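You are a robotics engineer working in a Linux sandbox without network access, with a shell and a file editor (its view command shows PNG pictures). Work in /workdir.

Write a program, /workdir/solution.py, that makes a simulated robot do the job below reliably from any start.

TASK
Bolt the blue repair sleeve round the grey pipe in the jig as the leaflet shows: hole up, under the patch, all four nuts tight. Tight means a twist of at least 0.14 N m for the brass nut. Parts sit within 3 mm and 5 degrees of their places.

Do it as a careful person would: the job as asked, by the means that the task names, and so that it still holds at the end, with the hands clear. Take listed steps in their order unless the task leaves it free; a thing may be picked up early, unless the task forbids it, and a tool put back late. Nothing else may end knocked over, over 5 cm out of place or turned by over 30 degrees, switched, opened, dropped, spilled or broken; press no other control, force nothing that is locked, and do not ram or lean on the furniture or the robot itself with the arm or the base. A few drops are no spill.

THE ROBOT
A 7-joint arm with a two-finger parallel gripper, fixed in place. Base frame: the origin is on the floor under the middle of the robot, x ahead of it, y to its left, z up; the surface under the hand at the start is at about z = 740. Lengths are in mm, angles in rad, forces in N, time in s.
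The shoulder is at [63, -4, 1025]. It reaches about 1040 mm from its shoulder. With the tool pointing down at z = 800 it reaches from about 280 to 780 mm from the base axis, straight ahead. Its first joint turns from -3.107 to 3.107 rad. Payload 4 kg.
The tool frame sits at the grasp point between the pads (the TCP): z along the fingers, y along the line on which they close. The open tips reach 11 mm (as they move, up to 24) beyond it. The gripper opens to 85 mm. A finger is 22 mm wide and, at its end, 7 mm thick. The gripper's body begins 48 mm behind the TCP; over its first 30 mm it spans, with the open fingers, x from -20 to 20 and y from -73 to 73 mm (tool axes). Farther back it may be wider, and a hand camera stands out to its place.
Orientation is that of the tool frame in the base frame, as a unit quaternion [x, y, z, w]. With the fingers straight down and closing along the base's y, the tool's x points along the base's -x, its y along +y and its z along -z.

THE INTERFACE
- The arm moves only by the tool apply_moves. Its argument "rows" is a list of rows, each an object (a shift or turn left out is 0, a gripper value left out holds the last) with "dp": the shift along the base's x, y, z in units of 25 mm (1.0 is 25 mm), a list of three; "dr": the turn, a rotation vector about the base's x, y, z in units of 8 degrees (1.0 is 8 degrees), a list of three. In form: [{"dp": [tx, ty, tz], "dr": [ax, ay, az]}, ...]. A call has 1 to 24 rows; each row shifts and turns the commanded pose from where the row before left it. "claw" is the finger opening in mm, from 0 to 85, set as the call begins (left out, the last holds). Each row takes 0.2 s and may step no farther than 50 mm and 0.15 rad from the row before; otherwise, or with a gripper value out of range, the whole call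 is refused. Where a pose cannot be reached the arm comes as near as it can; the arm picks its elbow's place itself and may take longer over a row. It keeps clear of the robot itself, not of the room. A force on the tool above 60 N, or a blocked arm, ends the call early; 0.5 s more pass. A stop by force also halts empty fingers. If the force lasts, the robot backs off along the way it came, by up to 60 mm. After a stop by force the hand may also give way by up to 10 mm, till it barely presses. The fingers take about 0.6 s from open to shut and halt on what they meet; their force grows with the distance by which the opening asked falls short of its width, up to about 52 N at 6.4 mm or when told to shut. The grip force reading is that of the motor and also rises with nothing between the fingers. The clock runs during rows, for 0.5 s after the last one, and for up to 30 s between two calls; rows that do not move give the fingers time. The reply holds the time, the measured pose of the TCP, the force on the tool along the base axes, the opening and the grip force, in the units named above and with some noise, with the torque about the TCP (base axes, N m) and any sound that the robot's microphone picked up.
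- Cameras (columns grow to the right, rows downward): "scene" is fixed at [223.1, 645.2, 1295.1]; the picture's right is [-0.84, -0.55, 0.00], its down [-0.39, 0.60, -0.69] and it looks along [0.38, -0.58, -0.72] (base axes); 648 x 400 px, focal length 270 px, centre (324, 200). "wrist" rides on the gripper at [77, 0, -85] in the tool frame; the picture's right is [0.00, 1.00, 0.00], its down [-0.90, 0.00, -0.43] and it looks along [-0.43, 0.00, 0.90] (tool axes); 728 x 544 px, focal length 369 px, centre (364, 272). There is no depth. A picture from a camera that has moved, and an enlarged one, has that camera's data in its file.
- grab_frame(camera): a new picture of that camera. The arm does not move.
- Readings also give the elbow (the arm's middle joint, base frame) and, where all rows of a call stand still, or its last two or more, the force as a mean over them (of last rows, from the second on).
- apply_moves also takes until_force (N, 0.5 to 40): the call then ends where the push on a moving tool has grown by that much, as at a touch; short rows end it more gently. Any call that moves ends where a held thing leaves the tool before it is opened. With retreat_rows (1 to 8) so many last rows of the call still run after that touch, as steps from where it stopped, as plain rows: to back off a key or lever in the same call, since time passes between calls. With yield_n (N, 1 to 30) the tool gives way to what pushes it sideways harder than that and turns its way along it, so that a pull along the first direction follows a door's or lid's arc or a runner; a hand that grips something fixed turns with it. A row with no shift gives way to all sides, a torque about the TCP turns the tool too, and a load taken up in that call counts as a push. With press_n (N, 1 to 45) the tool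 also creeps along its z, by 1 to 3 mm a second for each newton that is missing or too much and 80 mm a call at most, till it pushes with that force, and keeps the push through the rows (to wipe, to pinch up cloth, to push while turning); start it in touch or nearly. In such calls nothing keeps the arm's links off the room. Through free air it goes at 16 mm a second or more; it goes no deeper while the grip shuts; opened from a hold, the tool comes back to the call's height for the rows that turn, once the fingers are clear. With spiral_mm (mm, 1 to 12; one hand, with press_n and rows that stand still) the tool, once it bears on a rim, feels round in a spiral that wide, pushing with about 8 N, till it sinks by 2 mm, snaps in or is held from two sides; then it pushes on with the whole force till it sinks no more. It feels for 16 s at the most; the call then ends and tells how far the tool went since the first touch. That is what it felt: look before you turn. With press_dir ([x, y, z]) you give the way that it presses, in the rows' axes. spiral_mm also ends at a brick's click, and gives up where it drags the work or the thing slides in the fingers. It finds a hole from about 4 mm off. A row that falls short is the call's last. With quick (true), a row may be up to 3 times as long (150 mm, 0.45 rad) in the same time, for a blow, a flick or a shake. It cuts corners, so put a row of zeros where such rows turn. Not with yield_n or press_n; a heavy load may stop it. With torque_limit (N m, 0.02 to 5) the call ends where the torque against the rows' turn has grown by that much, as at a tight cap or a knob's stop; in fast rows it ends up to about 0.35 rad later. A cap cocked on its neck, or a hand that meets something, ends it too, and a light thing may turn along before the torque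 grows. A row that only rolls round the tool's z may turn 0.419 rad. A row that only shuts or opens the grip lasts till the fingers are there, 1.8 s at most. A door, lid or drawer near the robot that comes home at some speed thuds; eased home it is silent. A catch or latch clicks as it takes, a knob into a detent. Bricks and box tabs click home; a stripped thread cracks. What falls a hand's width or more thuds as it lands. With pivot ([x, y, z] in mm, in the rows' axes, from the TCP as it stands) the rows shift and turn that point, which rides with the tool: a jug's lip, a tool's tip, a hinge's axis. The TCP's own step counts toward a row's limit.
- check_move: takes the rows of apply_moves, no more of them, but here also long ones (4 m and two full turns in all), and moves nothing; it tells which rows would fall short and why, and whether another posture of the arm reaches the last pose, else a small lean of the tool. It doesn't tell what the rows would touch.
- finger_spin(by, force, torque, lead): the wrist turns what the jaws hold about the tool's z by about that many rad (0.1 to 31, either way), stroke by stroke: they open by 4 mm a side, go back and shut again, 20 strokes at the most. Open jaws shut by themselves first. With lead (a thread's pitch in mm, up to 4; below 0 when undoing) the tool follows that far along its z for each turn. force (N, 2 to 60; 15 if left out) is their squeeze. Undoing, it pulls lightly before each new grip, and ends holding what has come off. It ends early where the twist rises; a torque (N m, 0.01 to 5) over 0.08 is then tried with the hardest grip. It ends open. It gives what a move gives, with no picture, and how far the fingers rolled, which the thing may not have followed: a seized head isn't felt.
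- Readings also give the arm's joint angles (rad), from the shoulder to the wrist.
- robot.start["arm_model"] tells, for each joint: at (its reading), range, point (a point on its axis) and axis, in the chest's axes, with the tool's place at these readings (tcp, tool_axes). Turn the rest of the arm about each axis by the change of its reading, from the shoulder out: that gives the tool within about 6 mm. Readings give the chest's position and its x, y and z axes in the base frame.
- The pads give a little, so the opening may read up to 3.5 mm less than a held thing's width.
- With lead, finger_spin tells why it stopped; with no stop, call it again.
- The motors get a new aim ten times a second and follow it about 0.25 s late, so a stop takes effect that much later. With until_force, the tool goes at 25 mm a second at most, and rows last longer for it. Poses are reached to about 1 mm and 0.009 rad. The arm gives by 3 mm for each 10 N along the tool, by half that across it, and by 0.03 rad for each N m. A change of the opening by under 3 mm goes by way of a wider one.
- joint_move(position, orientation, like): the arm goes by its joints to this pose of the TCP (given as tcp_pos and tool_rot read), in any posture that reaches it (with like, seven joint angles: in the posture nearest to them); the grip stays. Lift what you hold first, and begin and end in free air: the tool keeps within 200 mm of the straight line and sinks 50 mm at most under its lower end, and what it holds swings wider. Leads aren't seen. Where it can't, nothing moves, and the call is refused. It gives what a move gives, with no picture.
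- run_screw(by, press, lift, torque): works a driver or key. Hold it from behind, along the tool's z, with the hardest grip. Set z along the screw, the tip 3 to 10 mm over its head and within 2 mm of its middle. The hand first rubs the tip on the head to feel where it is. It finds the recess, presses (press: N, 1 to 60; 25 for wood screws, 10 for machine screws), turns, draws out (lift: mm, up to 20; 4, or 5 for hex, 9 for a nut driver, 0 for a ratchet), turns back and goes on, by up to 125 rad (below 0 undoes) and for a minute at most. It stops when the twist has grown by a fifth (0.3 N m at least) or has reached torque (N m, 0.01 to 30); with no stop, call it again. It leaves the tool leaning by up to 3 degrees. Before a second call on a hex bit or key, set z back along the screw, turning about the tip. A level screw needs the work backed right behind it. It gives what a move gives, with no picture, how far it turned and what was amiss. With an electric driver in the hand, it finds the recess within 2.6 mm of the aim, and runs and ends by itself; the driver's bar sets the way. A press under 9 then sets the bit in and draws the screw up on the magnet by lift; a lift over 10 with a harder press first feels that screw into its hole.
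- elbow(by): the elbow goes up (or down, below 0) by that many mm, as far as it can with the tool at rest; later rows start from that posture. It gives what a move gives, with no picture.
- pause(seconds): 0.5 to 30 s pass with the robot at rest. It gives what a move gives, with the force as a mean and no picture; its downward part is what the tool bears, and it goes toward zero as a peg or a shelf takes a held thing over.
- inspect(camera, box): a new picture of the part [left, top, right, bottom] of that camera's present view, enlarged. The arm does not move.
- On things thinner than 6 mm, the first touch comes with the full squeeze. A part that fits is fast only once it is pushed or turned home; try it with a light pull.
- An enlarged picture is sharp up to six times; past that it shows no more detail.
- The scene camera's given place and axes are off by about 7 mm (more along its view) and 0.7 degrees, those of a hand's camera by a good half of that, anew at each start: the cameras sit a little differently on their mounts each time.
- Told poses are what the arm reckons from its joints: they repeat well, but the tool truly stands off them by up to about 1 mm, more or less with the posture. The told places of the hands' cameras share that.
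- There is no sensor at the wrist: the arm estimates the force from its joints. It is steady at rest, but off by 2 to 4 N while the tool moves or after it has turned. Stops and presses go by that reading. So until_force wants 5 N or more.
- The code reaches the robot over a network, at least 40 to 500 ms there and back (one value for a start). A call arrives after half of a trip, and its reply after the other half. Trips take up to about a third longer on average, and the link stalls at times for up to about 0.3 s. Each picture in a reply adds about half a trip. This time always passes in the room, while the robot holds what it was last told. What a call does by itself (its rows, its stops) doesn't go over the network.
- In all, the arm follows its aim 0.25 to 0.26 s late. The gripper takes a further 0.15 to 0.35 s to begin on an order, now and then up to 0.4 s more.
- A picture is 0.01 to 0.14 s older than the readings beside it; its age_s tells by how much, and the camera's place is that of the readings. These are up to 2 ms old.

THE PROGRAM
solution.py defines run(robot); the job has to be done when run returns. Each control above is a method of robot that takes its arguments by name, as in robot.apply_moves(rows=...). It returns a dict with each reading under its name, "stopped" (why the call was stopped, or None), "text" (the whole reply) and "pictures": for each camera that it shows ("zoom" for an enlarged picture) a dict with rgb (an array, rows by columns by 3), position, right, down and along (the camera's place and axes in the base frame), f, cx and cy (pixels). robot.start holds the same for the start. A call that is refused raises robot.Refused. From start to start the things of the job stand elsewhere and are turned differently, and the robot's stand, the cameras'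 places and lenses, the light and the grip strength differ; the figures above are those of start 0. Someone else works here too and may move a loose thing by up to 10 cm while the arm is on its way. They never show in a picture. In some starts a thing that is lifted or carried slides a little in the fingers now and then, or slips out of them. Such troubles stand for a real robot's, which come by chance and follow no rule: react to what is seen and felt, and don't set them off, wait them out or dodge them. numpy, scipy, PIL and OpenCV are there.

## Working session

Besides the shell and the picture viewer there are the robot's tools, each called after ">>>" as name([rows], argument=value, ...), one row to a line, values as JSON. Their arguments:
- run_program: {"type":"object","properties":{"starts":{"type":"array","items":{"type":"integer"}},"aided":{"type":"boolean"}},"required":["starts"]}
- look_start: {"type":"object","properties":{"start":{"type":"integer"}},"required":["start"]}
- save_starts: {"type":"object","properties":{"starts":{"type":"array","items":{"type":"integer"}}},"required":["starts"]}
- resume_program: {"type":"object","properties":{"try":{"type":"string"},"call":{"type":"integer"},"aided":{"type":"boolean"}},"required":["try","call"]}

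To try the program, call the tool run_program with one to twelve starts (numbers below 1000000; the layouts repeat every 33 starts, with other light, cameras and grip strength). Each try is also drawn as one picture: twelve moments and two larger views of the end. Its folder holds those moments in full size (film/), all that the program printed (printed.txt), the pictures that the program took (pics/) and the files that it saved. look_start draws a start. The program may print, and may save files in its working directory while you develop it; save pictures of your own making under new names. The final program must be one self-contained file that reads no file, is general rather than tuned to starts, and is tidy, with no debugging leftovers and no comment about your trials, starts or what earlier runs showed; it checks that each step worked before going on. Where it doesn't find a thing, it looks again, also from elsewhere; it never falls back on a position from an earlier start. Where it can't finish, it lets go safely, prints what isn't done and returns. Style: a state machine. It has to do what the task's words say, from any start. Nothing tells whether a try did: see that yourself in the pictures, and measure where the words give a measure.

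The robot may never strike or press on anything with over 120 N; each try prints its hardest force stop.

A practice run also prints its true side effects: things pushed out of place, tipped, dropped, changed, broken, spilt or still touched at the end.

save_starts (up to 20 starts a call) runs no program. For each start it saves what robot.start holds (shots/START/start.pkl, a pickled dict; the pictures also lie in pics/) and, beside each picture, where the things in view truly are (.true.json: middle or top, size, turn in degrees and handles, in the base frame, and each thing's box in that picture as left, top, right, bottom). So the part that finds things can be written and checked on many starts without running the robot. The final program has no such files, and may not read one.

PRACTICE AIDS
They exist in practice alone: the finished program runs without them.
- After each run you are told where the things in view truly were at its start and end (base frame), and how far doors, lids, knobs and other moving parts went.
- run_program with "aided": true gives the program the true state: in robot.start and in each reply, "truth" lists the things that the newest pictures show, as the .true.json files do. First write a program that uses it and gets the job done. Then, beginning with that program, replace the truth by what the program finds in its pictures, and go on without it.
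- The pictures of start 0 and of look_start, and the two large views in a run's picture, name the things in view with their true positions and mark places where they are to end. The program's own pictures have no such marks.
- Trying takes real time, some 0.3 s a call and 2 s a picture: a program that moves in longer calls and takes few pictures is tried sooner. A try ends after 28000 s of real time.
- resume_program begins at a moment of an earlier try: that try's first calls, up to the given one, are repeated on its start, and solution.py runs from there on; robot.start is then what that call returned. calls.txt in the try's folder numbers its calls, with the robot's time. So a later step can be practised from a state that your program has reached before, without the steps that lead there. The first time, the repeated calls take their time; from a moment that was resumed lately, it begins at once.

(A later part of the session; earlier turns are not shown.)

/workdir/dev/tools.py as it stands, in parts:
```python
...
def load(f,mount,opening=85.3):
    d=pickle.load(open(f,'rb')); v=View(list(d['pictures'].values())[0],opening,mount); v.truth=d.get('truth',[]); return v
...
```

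```bash
cd /workdir && cat dev/tools.py dev/t_det.py dev/base0.py mont.py tru.py solution.py
```

```text
import sys,pickle,glob,time,json
sys.path.insert(0,'/workdir/dev')
from sol import *
np.set_printoptions(precision=2,suppress=True,linewidth=160)
NAMES={'studded lower shell':'lower shell','arched upper shell':'upper shell','rubber patch':'patch','holed grey pipe':'pipe','peg board':'peg board','pipe rest':'pipe rest','wrench block':'wrench','sleeve leaflet':'leaflet'}
def load(f,mount,opening=85.3):
    d=pickle.load(open(f,'rb')); v=View(list(d['pictures'].values())[0],opening,mount); v.truth=d.get('truth',[]); return v
def draw(v,items,others=(),label=None,col=(255,0,0)):
    im=np.ascontiguousarray(np.clip(v.rgb,0,255).astype(np.uint8))
    for sh,T in items:
        if T is None: continue
        for p in visible_edges(v,sh,inverse(v.camera)@T,others)[1]:
            cv2.circle(im,tuple(np.round(p*16).astype(int).tolist()),10,col,-1,cv2.LINE_AA,4)
    if label: cv2.putText(im,label,(4,16),0,.55,(255,0,255),2)
    return im
def sheet(ims,cols,out,sc=1):
    ims=[cv2.resize(i,(int(728*sc),int(544*sc)),interpolation=cv2.INTER_AREA) for i in ims]
    while len(ims)%cols: ims.append(ims[0]*0)
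    cv2.imwrite(out,np.vstack([np.hstack(ims[i:i+cols]) for i in range(0,len(ims),cols)])[...,::-1])
from tools import *
cv2.setNumThreads(1)
for s in sys.argv[1:]:
    d=glob.glob(f'/workdir/runs/00[56]_start{s}')[0]; m=Mount()
    vs=[load(f'{d}/s{i}.pkl',m) for i in range(4)]
    tr={NAMES[t['name']]:t for v in vs for t in v.truth if t['name'] in NAMES}
    t0=time.time(); J,sc=detect('jig',vs,740,(560,330),380)
    J=calibrate(J,vs)
    e=inverse(TOLD_MOUNT)@m.pose
    out=f'{s} jig {J[:3,3]} {yaw_of(J)/DEG:.1f} {sc:.2f}>{agreement(SHAPES["jig"],[J],vs)[0]:.2f} m{e[:3,3]}{turn_between(np.eye(4),e)/DEG}\n   '
    oth=[(SHAPES['jig'],J)]
    for n in ['lower shell','upper shell','peg board','pipe rest','wrench','pipe','patch']:
        T,sc=detect(n,vs,J[2,3],(560,330),380)
        if T is None or n not in tr: out+=f'| {n} NONE '; continue
        er=np.linalg.norm((T[:3,3]-tr[n]['centre'])[:3 if n=='pipe' else 2]); ey=wrap(yaw_of(T)/DEG-tr[n]['yaw'],180)
        out+=f"| {n[:6]} {sc:.2f} "+(f"**{er:.0f},{ey:.0f}** " if er>3 or abs(ey)>2.5 else '')
    print(out,f'{time.time()-t0:.0f}s',flush=True)
import numpy as np, pickle, os, time
from scipy.spatial.transform import Rotation as Rot
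def Rz(a): return Rot.from_rotvec([0,0,a]).as_matrix()
def Ry(a): return Rot.from_rotvec([0,a,0]).as_matrix()
def Rx(a): return Rot.from_rotvec([a,0,0]).as_matrix()
DOWN=np.diag([-1.,1,-1])
D=np.pi/180
class A:
    def __init__(s,robot):
        s.r=robot; s.last=robot.start; s.sync(); s.n=0
    def sync(s):
        s.p=np.array(s.last['tcp_pos']); s.R=Rot.from_quat(s.last['tool_rot']).as_matrix()
    def go(s,p=None,R=None,step=45,rstep=0.14,still=0,**kw):
        p=s.p if p is None else np.array(p,float); R=s.R if R is None else R
        dp=p-s.p; dr=Rot.from_matrix(R@s.R.T).as_rotvec()
        n=max(1,int(np.ceil(max(np.linalg.norm(dp)/step,np.linalg.norm(dr)/rstep))))
        rows=[{'dp':(dp/n/25).tolist(),'dr':(dr/n/(8*D)).tolist()}]*n+[{}]*still
        while rows:
            s.last=s.r.apply_moves(rows=rows[:24],**kw); rows=rows[24:]
            if s.last['stopped']: 
                print('STOP',s.last['stopped']); s.sync(); return s.last
        s.p=p;s.R=R
        return s.last
    def show(s,tag=''):
        l=s.last
        print(tag,'t',l['clock'],'cmd',s.p.round(1),'pos',l['tcp_pos'],'rerr',(Rot.from_matrix(Rot.from_quat(l['tool_rot']).as_matrix()@s.R.T).as_rotvec()/D).round(2),'F',l['wrist_force'],'T',l['wrist_torque'],'w',l['gripper_width'],l['gripper_force'],l['stopped'])
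    def snap(s,name,box=None):
        r=s.r.grab_frame(camera='wrist') if box is None else s.r.inspect(camera='wrist',box=box)
        pickle.dump(r,open(name+'.pkl','wb'))
        return r
def tool(h,tilt=0.,side=0.):
    return Rz(h-np.pi)@Ry(-tilt)@Rx(side)@DOWN
CAMP=np.array([77.,0,-85])
def wrap(a): return (a+np.pi)%(2*np.pi)-np.pi
def j7(p,R):
    w=p-309.5*R[:,2]; return wrap(np.arctan2(R[1,0]+R[0,1],R[0,0]-R[1,1])-np.arctan2(w[1],w[0]-60))
def fly(a,p,R,zs=960):
    p=np.array(p,float)
    z=max(zs,p[2],a.p[2])
    if a.p[2]<z: a.go([a.p[0],a.p[1],z])
    j0,j1=j7(a.p,a.R),j7(p,R)
    if abs(j1-j0)>2.0:
        m=(a.p+p)/2; m[2]=z
        a.go(m,tool((j0+j1)/2+np.arctan2(m[1],m[0]-60)))
    a.go([p[0],p[1],z],R)
    a.go(p,R,still=2)
def view(a,name,T,h,tilt,dist,half=None):
    R=tool(h*D,tilt*D); ang=13*D
    ray=np.array([-np.sin(ang),0,np.cos(ang)])
    p=np.array(T)-R@(CAMP+dist*ray)
    fly(a,p,R); a.show(name); print('   ',a.last['joint angles'],j7(p,R))
    r=a.snap(name)
    if half:
        s=half/dist*369; v=272-369*np.tan(25.5*D-ang)
        a.snap(name+'z',[int(364-s*4/3),int(v-s),int(364+s*4/3),int(v+s)])
#!/usr/bin/env python3
# usage: mont.py out.png cols [-r] [-s scale] files...
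import sys,pickle
from PIL import Image,ImageDraw
a=sys.argv[1:]; out=a.pop(0); cols=int(a.pop(0)); rot=False; sc=1
while a[0].startswith('-'):
    o=a.pop(0)
    if o=='-r': rot=True
    if o=='-s': sc=float(a.pop(0))
ims=[]
for f in a:
    if f.endswith('.pkl'):
        d=pickle.load(open(f,'rb')); im=Image.fromarray(list(d['pictures'].values())[0]['rgb'])
    else: im=Image.open(f).convert('RGB')
    if rot: im=im.rotate(180)
    if sc!=1: im=im.resize((int(im.width*sc),int(im.height*sc)),Image.LANCZOS)
    ImageDraw.Draw(im).text((3,3),f[-40:],fill=(255,0,255))
    ims.append(im)
w=max(i.width for i in ims);h=max(i.height for i in ims)
W=Image.new('RGB',(w*cols,h*((len(ims)+cols-1)//cols)))
for k,i in enumerate(ims): W.paste(i,((k%cols)*w,(k//cols)*h))
W.save(out)
import json,sys,pickle,glob
for s in sys.argv[1:]:
    st=pickle.load(open(f'shots/{s}/start.pkl','rb'))
    print('== start',s,st['tcp_pos'],st['tool_rot'],st['joint angles'],st['chest position'],'f',st['pictures']['wrist']['f'],st['pictures']['wrist']['rgb'].shape,st['pictures']['scene']['f'],st['pictures']['scene']['position'])
    seen=set()
    for f in glob.glob(f'shots/{s}/pics/*.true.json'):
        for t in json.load(open(f))['things']:
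            k=(t['name'],tuple(t.get('centre',())))
            if k in seen or 'washer' in k[0] or 'brass nut' in k[0] or 'plug' in k[0] or 'drip' in k[0]: continue
            seen.add(k)
            print('   ',{a:b for a,b in t.items() if a!='box'})
import numpy as np, pickle, os, time
from scipy.spatial.transform import Rotation as Rot
def Rz(a): return Rot.from_rotvec([0,0,a]).as_matrix()
def Ry(a): return Rot.from_rotvec([0,a,0]).as_matrix()
def Rx(a): return Rot.from_rotvec([a,0,0]).as_matrix()
DOWN=np.diag([-1.,1,-1])
D=np.pi/180
class A:
    def __init__(s,robot):
        s.r=robot; s.last=robot.start; s.sync(); s.n=0
    def sync(s):
        s.p=np.array(s.last['tcp_pos']); s.R=Rot.from_quat(s.last['tool_rot']).as_matrix()
    def go(s,p=None,R=None,step=45,rstep=0.14,still=0,**kw):
        p=s.p if p is None else np.array(p,float); R=s.R if R is None else R
        dp=p-s.p; dr=Rot.from_matrix(R@s.R.T).as_rotvec()
        n=max(1,int(np.ceil(max(np.linalg.norm(dp)/step,np.linalg.norm(dr)/rstep))))
        rows=[{'dp':(dp/n/25).tolist(),'dr':(dr/n/(8*D)).tolist()}]*n+[{}]*still
        while rows:
            s.last=s.r.apply_moves(rows=rows[:24],**kw); rows=rows[24:]
            if s.last['stopped']: 
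                print('STOP',s.last['stopped']); s.sync(); return s.last
        s.p=p;s.R=R
        return s.last
    def show(s,tag=''):
        l=s.last
        print(tag,'t',l['clock'],'cmd',s.p.round(1),'pos',l['tcp_pos'],'rerr',(Rot.from_matrix(Rot.from_quat(l['tool_rot']).as_matrix()@s.R.T).as_rotvec()/D).round(2),'F',l['wrist_force'],'T',l['wrist_torque'],'w',l['gripper_width'],l['gripper_force'],l['stopped'])
    def snap(s,name,box=None):
        r=s.r.grab_frame(camera='wrist') if box is None else s.r.inspect(camera='wrist',box=box)
        pickle.dump(r,open(name+'.pkl','wb'))
        return r
def tool(h,tilt=0.,side=0.):
    return Rz(h-np.pi)@Ry(-tilt)@Rx(side)@DOWN
CAMP=np.array([77.,0,-85])
def wrap(a): return (a+np.pi)%(2*np.pi)-np.pi
def j7(p,R):
    w=p-309.5*R[:,2]; return wrap(np.arctan2(R[1,0]+R[0,1],R[0,0]-R[1,1])-np.arctan2(w[1],w[0]-60))
def fly(a,p,R,zs=960):
    p=np.array(p,float)
    z=max(zs,p[2],a.p[2])
    if a.p[2]<z: a.go([a.p[0],a.p[1],z])
    j0,j1=j7(a.p,a.R),j7(p,R)
    if abs(j1-j0)>2.0:
        m=(a.p+p)/2; m[2]=z
        a.go(m,tool((j0+j1)/2+np.arctan2(m[1],m[0]-60)))
    a.go([p[0],p[1],z],R)
    a.go(p,R,still=2)
def view(a,name,T,h,tilt,dist,half=None):
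    R=tool(h*D,tilt*D); ang=13*D
    ray=np.array([-np.sin(ang),0,np.cos(ang)])
    p=np.array(T)-R@(CAMP+dist*ray)
    fly(a,p,R); a.show(name); print('   ',a.last['joint angles'],j7(p,R))
    r=a.snap(name)
    if half:
        s=half/dist*369; v=272-369*np.tan(25.5*D-ang)
        a.snap(name+'z',[int(364-s*4/3),int(v-s),int(364+s*4/3),int(v+s)])
def run(robot):
    a=A(robot)
    for i,(x,y) in enumerate([(560,60),(560,240),(560,420),(540,600)]):
        tilt=[0,-5,-15,-25][i]
        R=Ry(-8*D)@tool(90*D,tilt*D); ang=13*D
        ray=np.array([-np.sin(ang),0,np.cos(ang)])
        p=np.array([x,y,740])-R@(CAMP+400*ray)
        if i==0:
            r=robot.joint_move(position=p.tolist(),orientation=Rot.from_matrix(R).as_quat().tolist(),like=[0.1,0.5,0,1.4,0,1.3,1.4])
            a.last=r; a.sync()
        a.go(p,R,still=1); a.snap('s%d'%i)
    pickle.dump(robot.start,open('start.pkl','wb'))
    if abs(robot.start['tcp_pos'][0]-367.8)<.2:
        print(robot.check_move(rows=[{'dp':[0,-5,0]},{'dp':[0,0,-5]}]))
        print(robot.check_move(rows=[{'dp':[0,-5,0]},{'dp':[20,0,-5]}]))
        print(robot.check_move(rows=[{'dr':[0,0,10]}]*4))
        r=robot.apply_moves(rows=[{'dp':[0,1,1]}]*12); print(r['text'],r['stopped'],r.keys())
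```

```bash
cd /workdir && python3 mont.py pics/m.png 2 runs/005_start0/s0.pkl runs/005_start0/s1.pkl runs/005_start0/s2.pkl runs/005_start0/s3.pkl && python3 - <<'E'
import pickle
d=pickle.load(open('runs/005_start0/s1.pkl','rb'))
for t in d['truth']: print({k:v for k,v in t.items() if k!='box'})
print(d['text'])
E
ls runs/004_start1 runs/002_start1
```

```text
{'name': 'studded lower shell', 'centre': [441.0, 131.0, 766.0], 'size': [60.0, 83.0, 52.0], 'yaw': 142.0, 'tilt': 0, 'foot_top_z': [740.0, 792.0]}
{'name': 'holed grey pipe', 'centre': [416.0, 507.0, 753.0], 'size': [200.0, 27.0, 27.0], 'yaw': 16.0, 'tilt': 113, 'foot_top_z': [736.0, 771.0]}
{'name': 'rubber patch', 'centre': [408.0, 389.0, 748.0], 'size': [56.0, 33.0, 15.0], 'yaw': 34.0, 'tilt': 0, 'foot_top_z': [740.0, 755.0]}
{'name': 'arched upper shell', 'centre': [585.0, 101.0, 750.0], 'size': [60.0, 83.0, 21.0], 'yaw': -78.0, 'tilt': 0, 'foot_top_z': [740.0, 761.0]}
{'name': 'thick washer', 'centre': [516.0, 374.0, 767.0], 'size': [19.0, 19.0, 3.0], 'yaw': -82.0, 'tilt': 0, 'foot_top_z': [766.0, 769.0]}
{'name': 'thick washer', 'centre': [521.0, 334.0, 767.0], 'size': [19.0, 19.0, 3.0], 'yaw': -82.0, 'tilt': 0, 'foot_top_z': [766.0, 769.0]}
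{'name': 'thick washer', 'centre': [527.0, 295.0, 767.0], 'size': [19.0, 19.0, 3.0], 'yaw': -82.0, 'tilt': 0, 'foot_top_z': [766.0, 769.0]}
{'name': 'thick washer', 'centre': [533.0, 255.0, 767.0], 'size': [19.0, 19.0, 3.0], 'yaw': -82.0, 'tilt': 0, 'foot_top_z': [766.0, 769.0]}
{'name': 'brass nut', 'centre': [476.0, 368.0, 771.0], 'size': [13.0, 15.0, 10.0], 'yaw': -82.0, 'tilt': 0, 'foot_top_z': [766.0, 776.0]}
{'name': 'brass nut', 'centre': [482.0, 328.0, 771.0], 'size': [13.0, 15.0, 10.0], 'yaw': -82.0, 'tilt': 0, 'foot_top_z': [766.0, 776.0]}
{'name': 'brass nut', 'centre': [488.0, 289.0, 771.0], 'size': [13.0, 15.0, 10.0], 'yaw': -82.0, 'tilt': 0, 'foot_top_z': [766.0, 776.0]}
{'name': 'brass nut', 'centre': [493.0, 249.0, 771.0], 'size': [13.0, 15.0, 10.0], 'yaw': -82.0, 'tilt': 0, 'foot_top_z': [766.0, 776.0]}
{'name': 'peg board', 'centre': [504.0, 312.0, 755.0], 'size': [164.0, 76.0, 30.0], 'yaw': -82.0, 'tilt': 0, 'foot_top_z': [740.0, 770.0]}
{'name': 'tee socket wrench', 'centre': [715.0, 88.0, 808.0], 'size': [96.0, 21.0, 116.0], 'yaw': -81.0, 'tilt': 0, 'foot_top_z': [750.0, 866.0]}
{'name': 'wrench block', 'centre': [715.0, 88.0, 760.0], 'size': [90.0, 54.0, 40.0], 'yaw': -81.0, 'tilt': 0, 'foot_top_z': [740.0, 780.0]}
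{'name': 'pipe rest', 'centre': [545.0, 512.0, 752.0], 'size': [140.0, 44.0, 24.0], 'yaw': 21.0, 'tilt': 0, 'foot_top_z': [740.0, 764.0]}
taken
runs/002_start1:
board.pkl
boardz.pkl
calls.txt
film
film.png
jig.pkl
jigz.pkl
leaf.pkl
leafz0.pkl
leafz1.pkl
leafz2.pkl
leafz3.pkl
leafz4.pkl
lower.pkl
lowerz.pkl
patch.pkl
patchz.pkl
pics
printed.txt
rest.pkl
restz.pkl
solution.py
upper.pkl
upperz.pkl
wr.pkl
wrz.pkl

runs/004_start1:
brd0.pkl
brd0z.pkl
brd1.pkl
brd1z.pkl
brd2.pkl
brd2z.pkl
brd3.pkl
brd3z.pkl
calls.txt
claw0.pkl
claw0z.pkl
claw13.pkl
claw13z.pkl
claw19.pkl
claw19z.pkl
claw33.pkl
claw33z.pkl
claw45.pkl
claw45z.pkl
claw60.pkl
claw60z.pkl
claw70.pkl
claw70z.pkl
claw85.pkl
claw85z.pkl
film
film.png
jig0.pkl
jig0z.pkl
jig1.pkl
jig1z.pkl
jig2.pkl
jig2z.pkl
jig3.pkl
jig3z.pkl
jig4.pkl
jig4z.pkl
jig5.pkl
jig5z.pkl
jig6.pkl
jig6z.pkl
jig7.pkl
jig7z.pkl
jig8.pkl
jig8z.pkl
jig9.pkl
jig9z.pkl
low0.pkl
low0z.pkl
low1.pkl
low1z.pkl
low2.pkl
low2z.pkl
low3.pkl
low3z.pkl
low4.pkl
low4z.pkl
low5.pkl
low5z.pkl
pat0.pkl
pat0z.pkl
pat1.pkl
pat1z.pkl
pat2.pkl
pat2z.pkl
pics
printed.txt
rest0.pkl
rest0z.pkl
rest1.pkl
rest1z.pkl
rest2.pkl
rest2z.pkl
rest3.pkl
rest3z.pkl
solution.py
up0.pkl
up0z.pkl
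up1.pkl
up1z.pkl
up2.pkl
up2z.pkl
up3.pkl
up3z.pkl
```

View /workdir/pics/m.png

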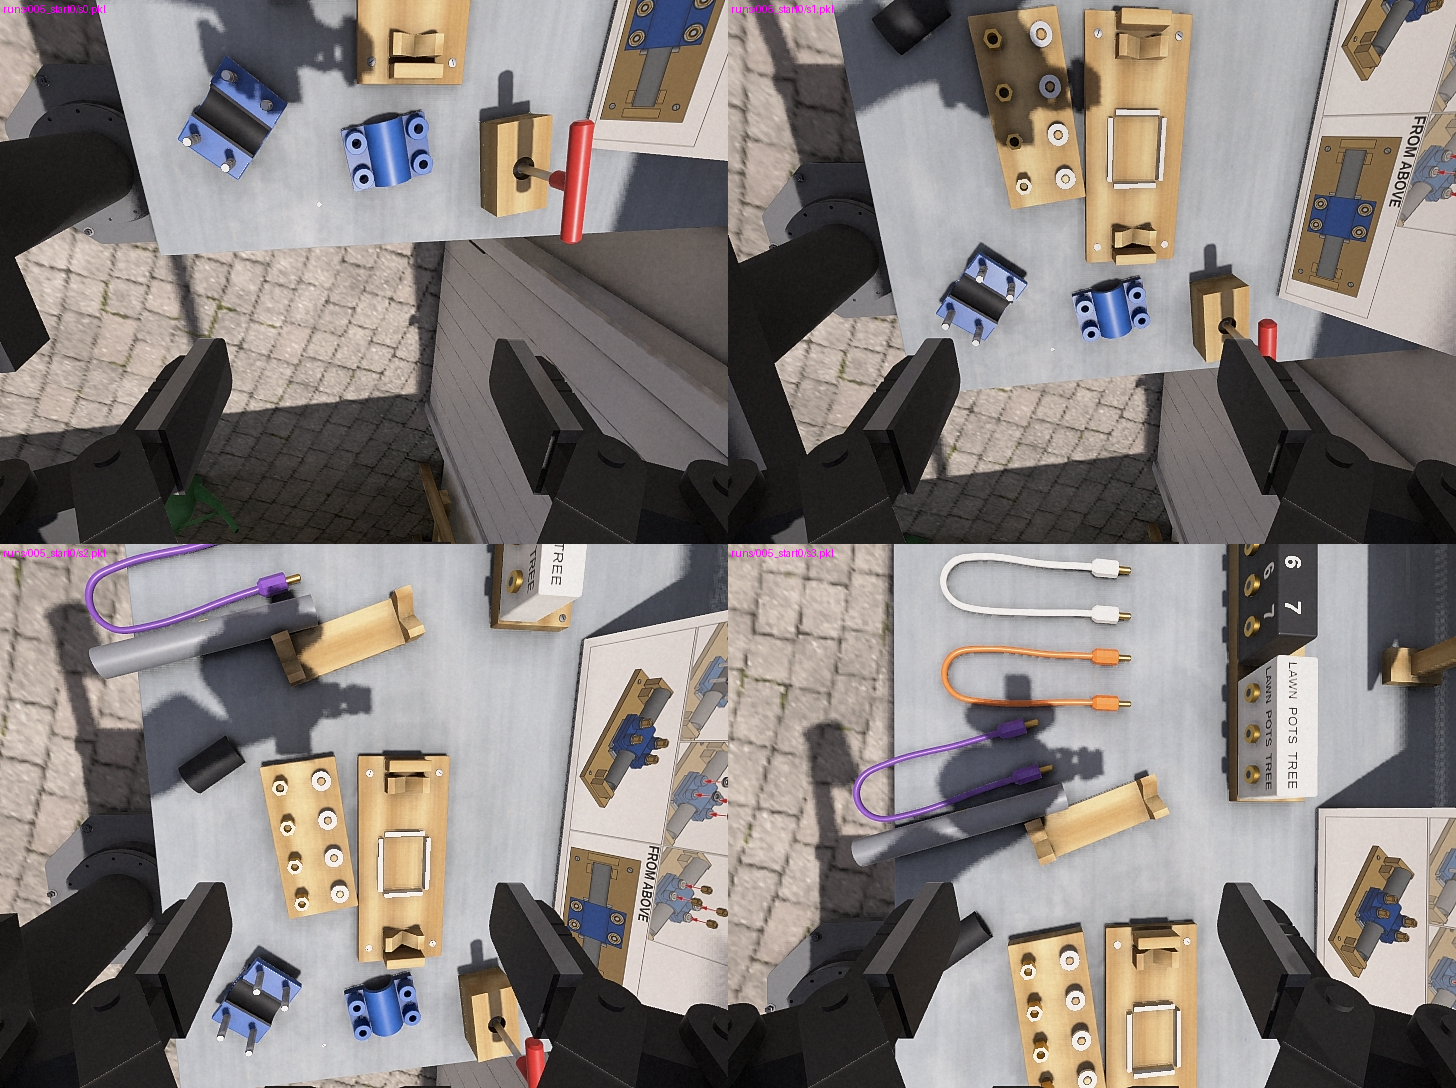

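```bash
cd /workdir && python3 mont.py pics/m.png 4 -s 0.62 $(for s in 2 4 6; do echo runs/005_start$s/s2.pkl; done) $(for s in 7 8 9 11 13 15 18 19 20; do echo runs/006_start$s/s2.pkl; done)
```

```text
(no output)
```

View /workdir/pics/m.png

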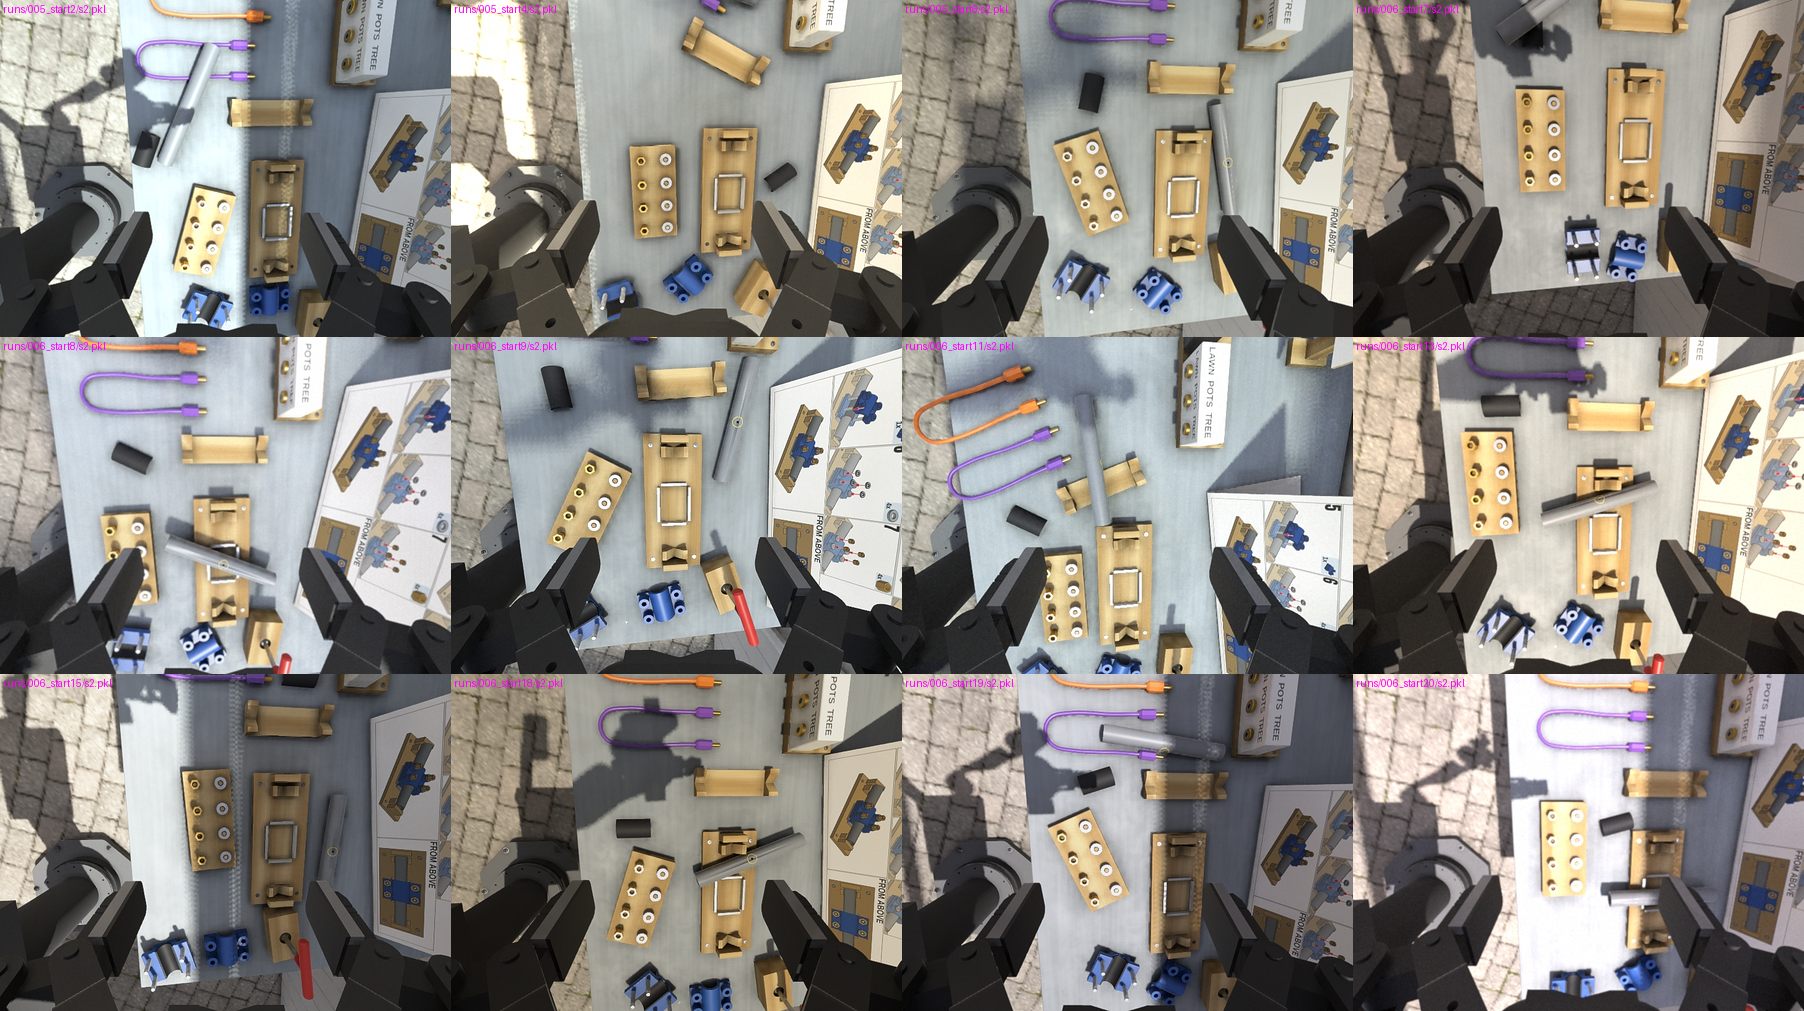

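```bash
cd /workdir && python3 - <<'E'
import pickle,json,glob
import numpy as np
for s in [0,3,7]:
    st=pickle.load(open(f'shots/{s}/start.pkl','rb'))
    if s==0: print(st['arm_model']); print({k:v for k,v in st['pictures']['wrist'].items() if k!='rgb'})
    print(st['chest position'],st['chest axes'])
J={0:(605,280),1:(555,230),2:(655,230),3:(705,280),4:(655,280),5:(705,230),6:(655,280),7:(655,380),8:(555,230),9:(555,330),10:(605,380),11:(555,180),12:(655,330),13:(605,280),14:(655,280),15:(655,330),18:(655,230),19:(655,230),20:(705,230)}
names=set()
for s in J:
    th={}
    for f in glob.glob(f'shots/{s}/pics/*.true.json'):
        for t in json.load(open(f))['things']: th[t['name']]=t
    for f in glob.glob(f'runs/00[56]_start{s}/s?.pkl'):
        for t in pickle.load(open(f,'rb'))['truth']: th[t['name']]=t
    names|=set(th)
    o=f'{s:2d}'
    for n in ['sleeve leaflet','studded lower shell','arched upper shell','rubber patch','holed grey pipe','pipe rest','peg board']:
        t=th.get(n)
        o+=' | '+(f"{t['centre'][0]-J[s][0]:4.0f},{t['centre'][1]-J[s][1]:4.0f},{t['yaw']:4.0f}" if t else '--')
    print(o)
print(names)
E
```

```text
{'at': [0.60685, 0.25133, -0.16144, 1.45508, 0.04014, 1.43728, 2.37295], 'range': [[-3.05433, 3.05433], [-2.19911, 2.19911], [-3.05433, 3.05433], [0.03491, 2.53073], [-3.05433, 3.05433], [-2.04204, 2.04204], [-3.05433, 3.05433]], 'point': [[60.0, 0.0, -128.4], [63.1, -4.4, 0.0], [109.7, 20.2, 203.8], [148.3, 54.6, 407.8], [292.4, 202.9, 380.5], [367.8, 276.0, 366.5], [367.7, 276.2, 199.1]], 'axis': [[0.0, 0.0, 1.0], [-0.5703, 0.8214, 0.0], [-0.2043, -0.1419, -0.9686], [-0.6907, 0.722, 0.04], [-0.7126, -0.689, 0.1321], [-0.6951, 0.7189, 0.0001], [-0.0007, -0.0008, 1.0]], 'slides': [False, False, False, False, False, False, False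], 'tcp': [367.8, 276.3, 57.0], 'tool_axes': [[-1.0, 0.0, -0.0007], [0.0, 1.0, 0.0008], [0.0007, 0.0008, -1.0]]}
{'position': array([ 291.4,  275.4, 1166.5]), 'right': array([ 3.e-04,  1.e+00, -3.e-04]), 'down': array([ 9.029e-01, -2.000e-04,  4.299e-01]), 'along': array([ 4.299e-01, -4.000e-04, -9.029e-01]), 'f': 369.1, 'cx': 364.0, 'cy': 272.0, 'age_s': 0.016}
[-0.1, 0.1, 1024.7] [[1.0, 0.0004, 0.0], [-0.0004, 1.0, 0.0], [0.0, 0.0, 1.0]]
[-0.0, 0.0, 1024.8] [[1.0, 0.0, 0.0], [0.0, 1.0, 0.0], [0.0, 0.0, 1.0]]
[0.2, -0.1, 1024.9] [[1.0, 0.0, 0.0], [0.0, 1.0, 0.0], [0.0, 0.0, 1.0]]
 0 | -- | -164,-149, 142 |  -20,-179, -78 | -197, 109,  34 | -189, 227,  16 |  -60, 232,  21 | -101,  32, -82
 1 |  287,  82, -85 | -159,-150, -40 |    3,-170,-180 | -184, 155, -68 | -100, -10,  87 |    5, 200,   0 | -174,  10,-112
 2 | -- | -133,-173,-116 |   -5,-171, -88 | -233, 140,-111 | -160, 209,-114 |  -19, 201,   1 | -138, -14,-106
 3 | -- | -106,-154, 160 |   -5,-182,-170 |  100,  63,-145 | -128,   0, 103 |    5, 200,   0 | -207,  17, -90
 4 | -- | -205,-204,  16 |  -73,-173, -50 |  105,  25,  34 |  -65, 347, -12 |  -16, 237, -24 | -137,   8, -89
 5 | -- | -108,-169, -50 |   87,  52,  11 | -228, 168,  97 | -210, 225, 105 |    5, 200,   0 | -172,  -2, -94
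 6 | -- | -183,-147,-123 |  -39,-191,  49 | -156, 177,  77 |   75,  63, -78 |    5, 200,   0 | -158,  29, -72
 7 | -- |  -91,-196,   1 |   -4,-223, 164 | -170, 175, -90 | -132, 208,-144 |    5, 200,   0 | -160,   0, -90
 8 |  277,  84,-100 | -172,-155, 166 |  -38,-177,-151 | -146, 186, -27 |   -3,  10, -24 |    5, 200,   0 | -158,  16, -88
 9 |  278,  -7, -87 | -170,-196,-150 |  -23,-192, -77 | -177, 182, -81 |  107, 136,-103 |   13, 197,   6 | -141,   0,-117
10 | -- | -176,-194,  22 |  -60,-175,  43 | -107, 126, -29 |  -68, 291,  -4 |    5, 200,   0 | -111, -23, -97
11 |  279, -22, -81 | -159,-179,-145 |  -16,-189,-112 | -164, 130, 150 |  -51, 225, -83 |  -39, 188,  21 | -111,  -9, -88
12 |  239,  -9, -93 | -121,-200,   1 |   -9,-189, -91 | -146, 213,  72 | -139, 150, 178 |    5, 200,   0 | -185, -15, -96
13 |  268,  57, -91 | -179,-176,  49 |  -45,-183,  55 | -168, 213,-177 |  -13,  57,-164 |    5, 200,   0 | -189,  90, -89
14 | -- | -131,-188,-165 |  -22,-208, -95 | -223, 141, 138 |  -60, 151, 171 |  -24, 187, -14 | -140,  -8,-118
15 | -- | -202,-214, 106 |  -95,-204, -85 |   23, 272, 179 |   96, -18, -94 |    5, 200,   0 | -124,  39, -86
18 | -- | -147,-186,  38 |  -28,-219, -86 | -168, 126, 180 |   31,  69,  19 |    5, 200,   0 | -160,   2,-108
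19 | -- | -122,-144,  65 |   -8,-187, -33 | -146, 208,-162 |  -34, 267, 173 |    5, 200,   0 | -159,  71, -66
20 | -- | -159,-194, -92 |  -22,-179, -61 |  -79, 130,-166 |    5,  -1,  -1 |    5, 200,   0 | -174,  88, -91
{'tee socket wrench', 'orange plug', 'orange drip tube', 'thick washer', 'white plug', 'rubber patch', 'wrench block', 'blue plug', 'purple plug', 'brass nut', 'holed grey pipe', 'pipe rest', 'peg board', 'white drip tube', 'purple drip tube', 'arched upper shell', 'studded lower shell', 'sleeve leaflet'}
```

```bash
cd /workdir && ls runs/004_start1/film | head -30; python3 mont.py pics/m.png 3 -s 0.8 runs/006_start9/s3.pkl runs/006_start15/s3.pkl runs/006_start7/s3.pkl runs/004_start1/claw19.pkl runs/004_start1/claw19z.pkl $(ls runs/004_start1/film/*.png | sed -n 5p)
```

```text
00_0s.png
01_16s.png
02_33s.png
03_50s.png
04_65s.png
05_83s.png
06_108s.png
07_127s.png
08_154s.png
09_186s.png
10_221s.png
11_261s.png
```

View /workdir/pics/m.png

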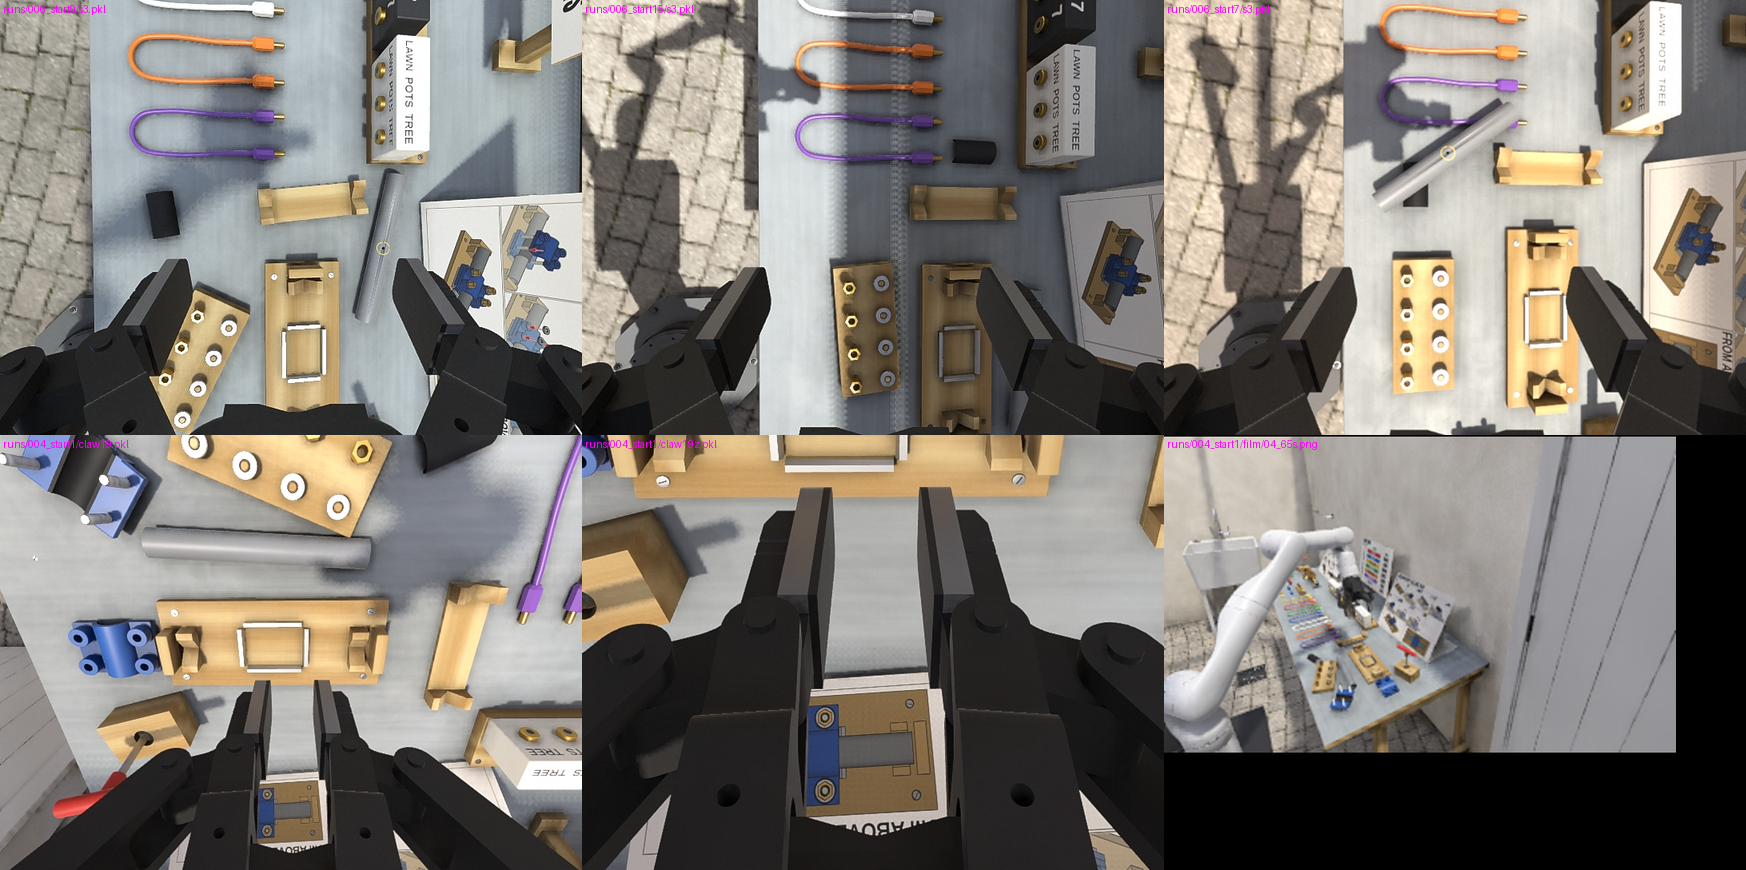

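```bash
cd /workdir && df -h . | tail -1; du -sh runs; ls runs/004_start1/pics | head -8; cat runs/004_start1/pics/$(ls runs/004_start1/pics | grep zoom | grep json | head -1); echo; head -12 runs/004_start1/calls.txt; ls -la runs/004_start1/pics | head -8
```

```text
/dev/vda        252G  1.9G   80G   3% /
451M	runs
000_scene.json
000_scene.png
000_wrist.json
000_wrist.png
030_wrist.json
030_wrist.png
031_zoom.json
031_zoom.png
{"position": [423.8, 250.3, 1033.7], "right": [-0.0005, 1.0, -0.0], "down": [0.9026, 0.0004, 0.4304], "along": [0.4304, 0.0002, -0.9026], "f": 743.7, "cx": 364.0, "cy": -4.0, "age_s": 0.044}
1 1.5 s apply_moves
2 2.4 s apply_moves
3 3.3 s apply_moves
4 4.2 s apply_moves
5 5.2 s apply_moves
6 6.2 s apply_moves
7 7.1 s apply_moves
8 8.1 s apply_moves
9 9.0 s apply_moves
10 9.9 s apply_moves
11 10.9 s apply_moves
12 11.8 s apply_moves
total 39564
drwxr-xr-x 2 agent agent   4096 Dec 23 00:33 .
drwxr-xr-x 4 agent agent   4096 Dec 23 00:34 ..
-rw-r--r-- 1 agent agent    197 Jan  1  1970 000_scene.json
-rw-r--r-- 1 agent agent 385300 Jan  1  1970 000_scene.png
-rw-r--r-- 1 agent agent    194 Jan  1  1970 000_wrist.json
-rw-r--r-- 1 agent agent 541334 Jan  1  1970 000_wrist.png
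-rw-r--r-- 1 agent agent    191 Jan  1  1970 030_wrist.json
```

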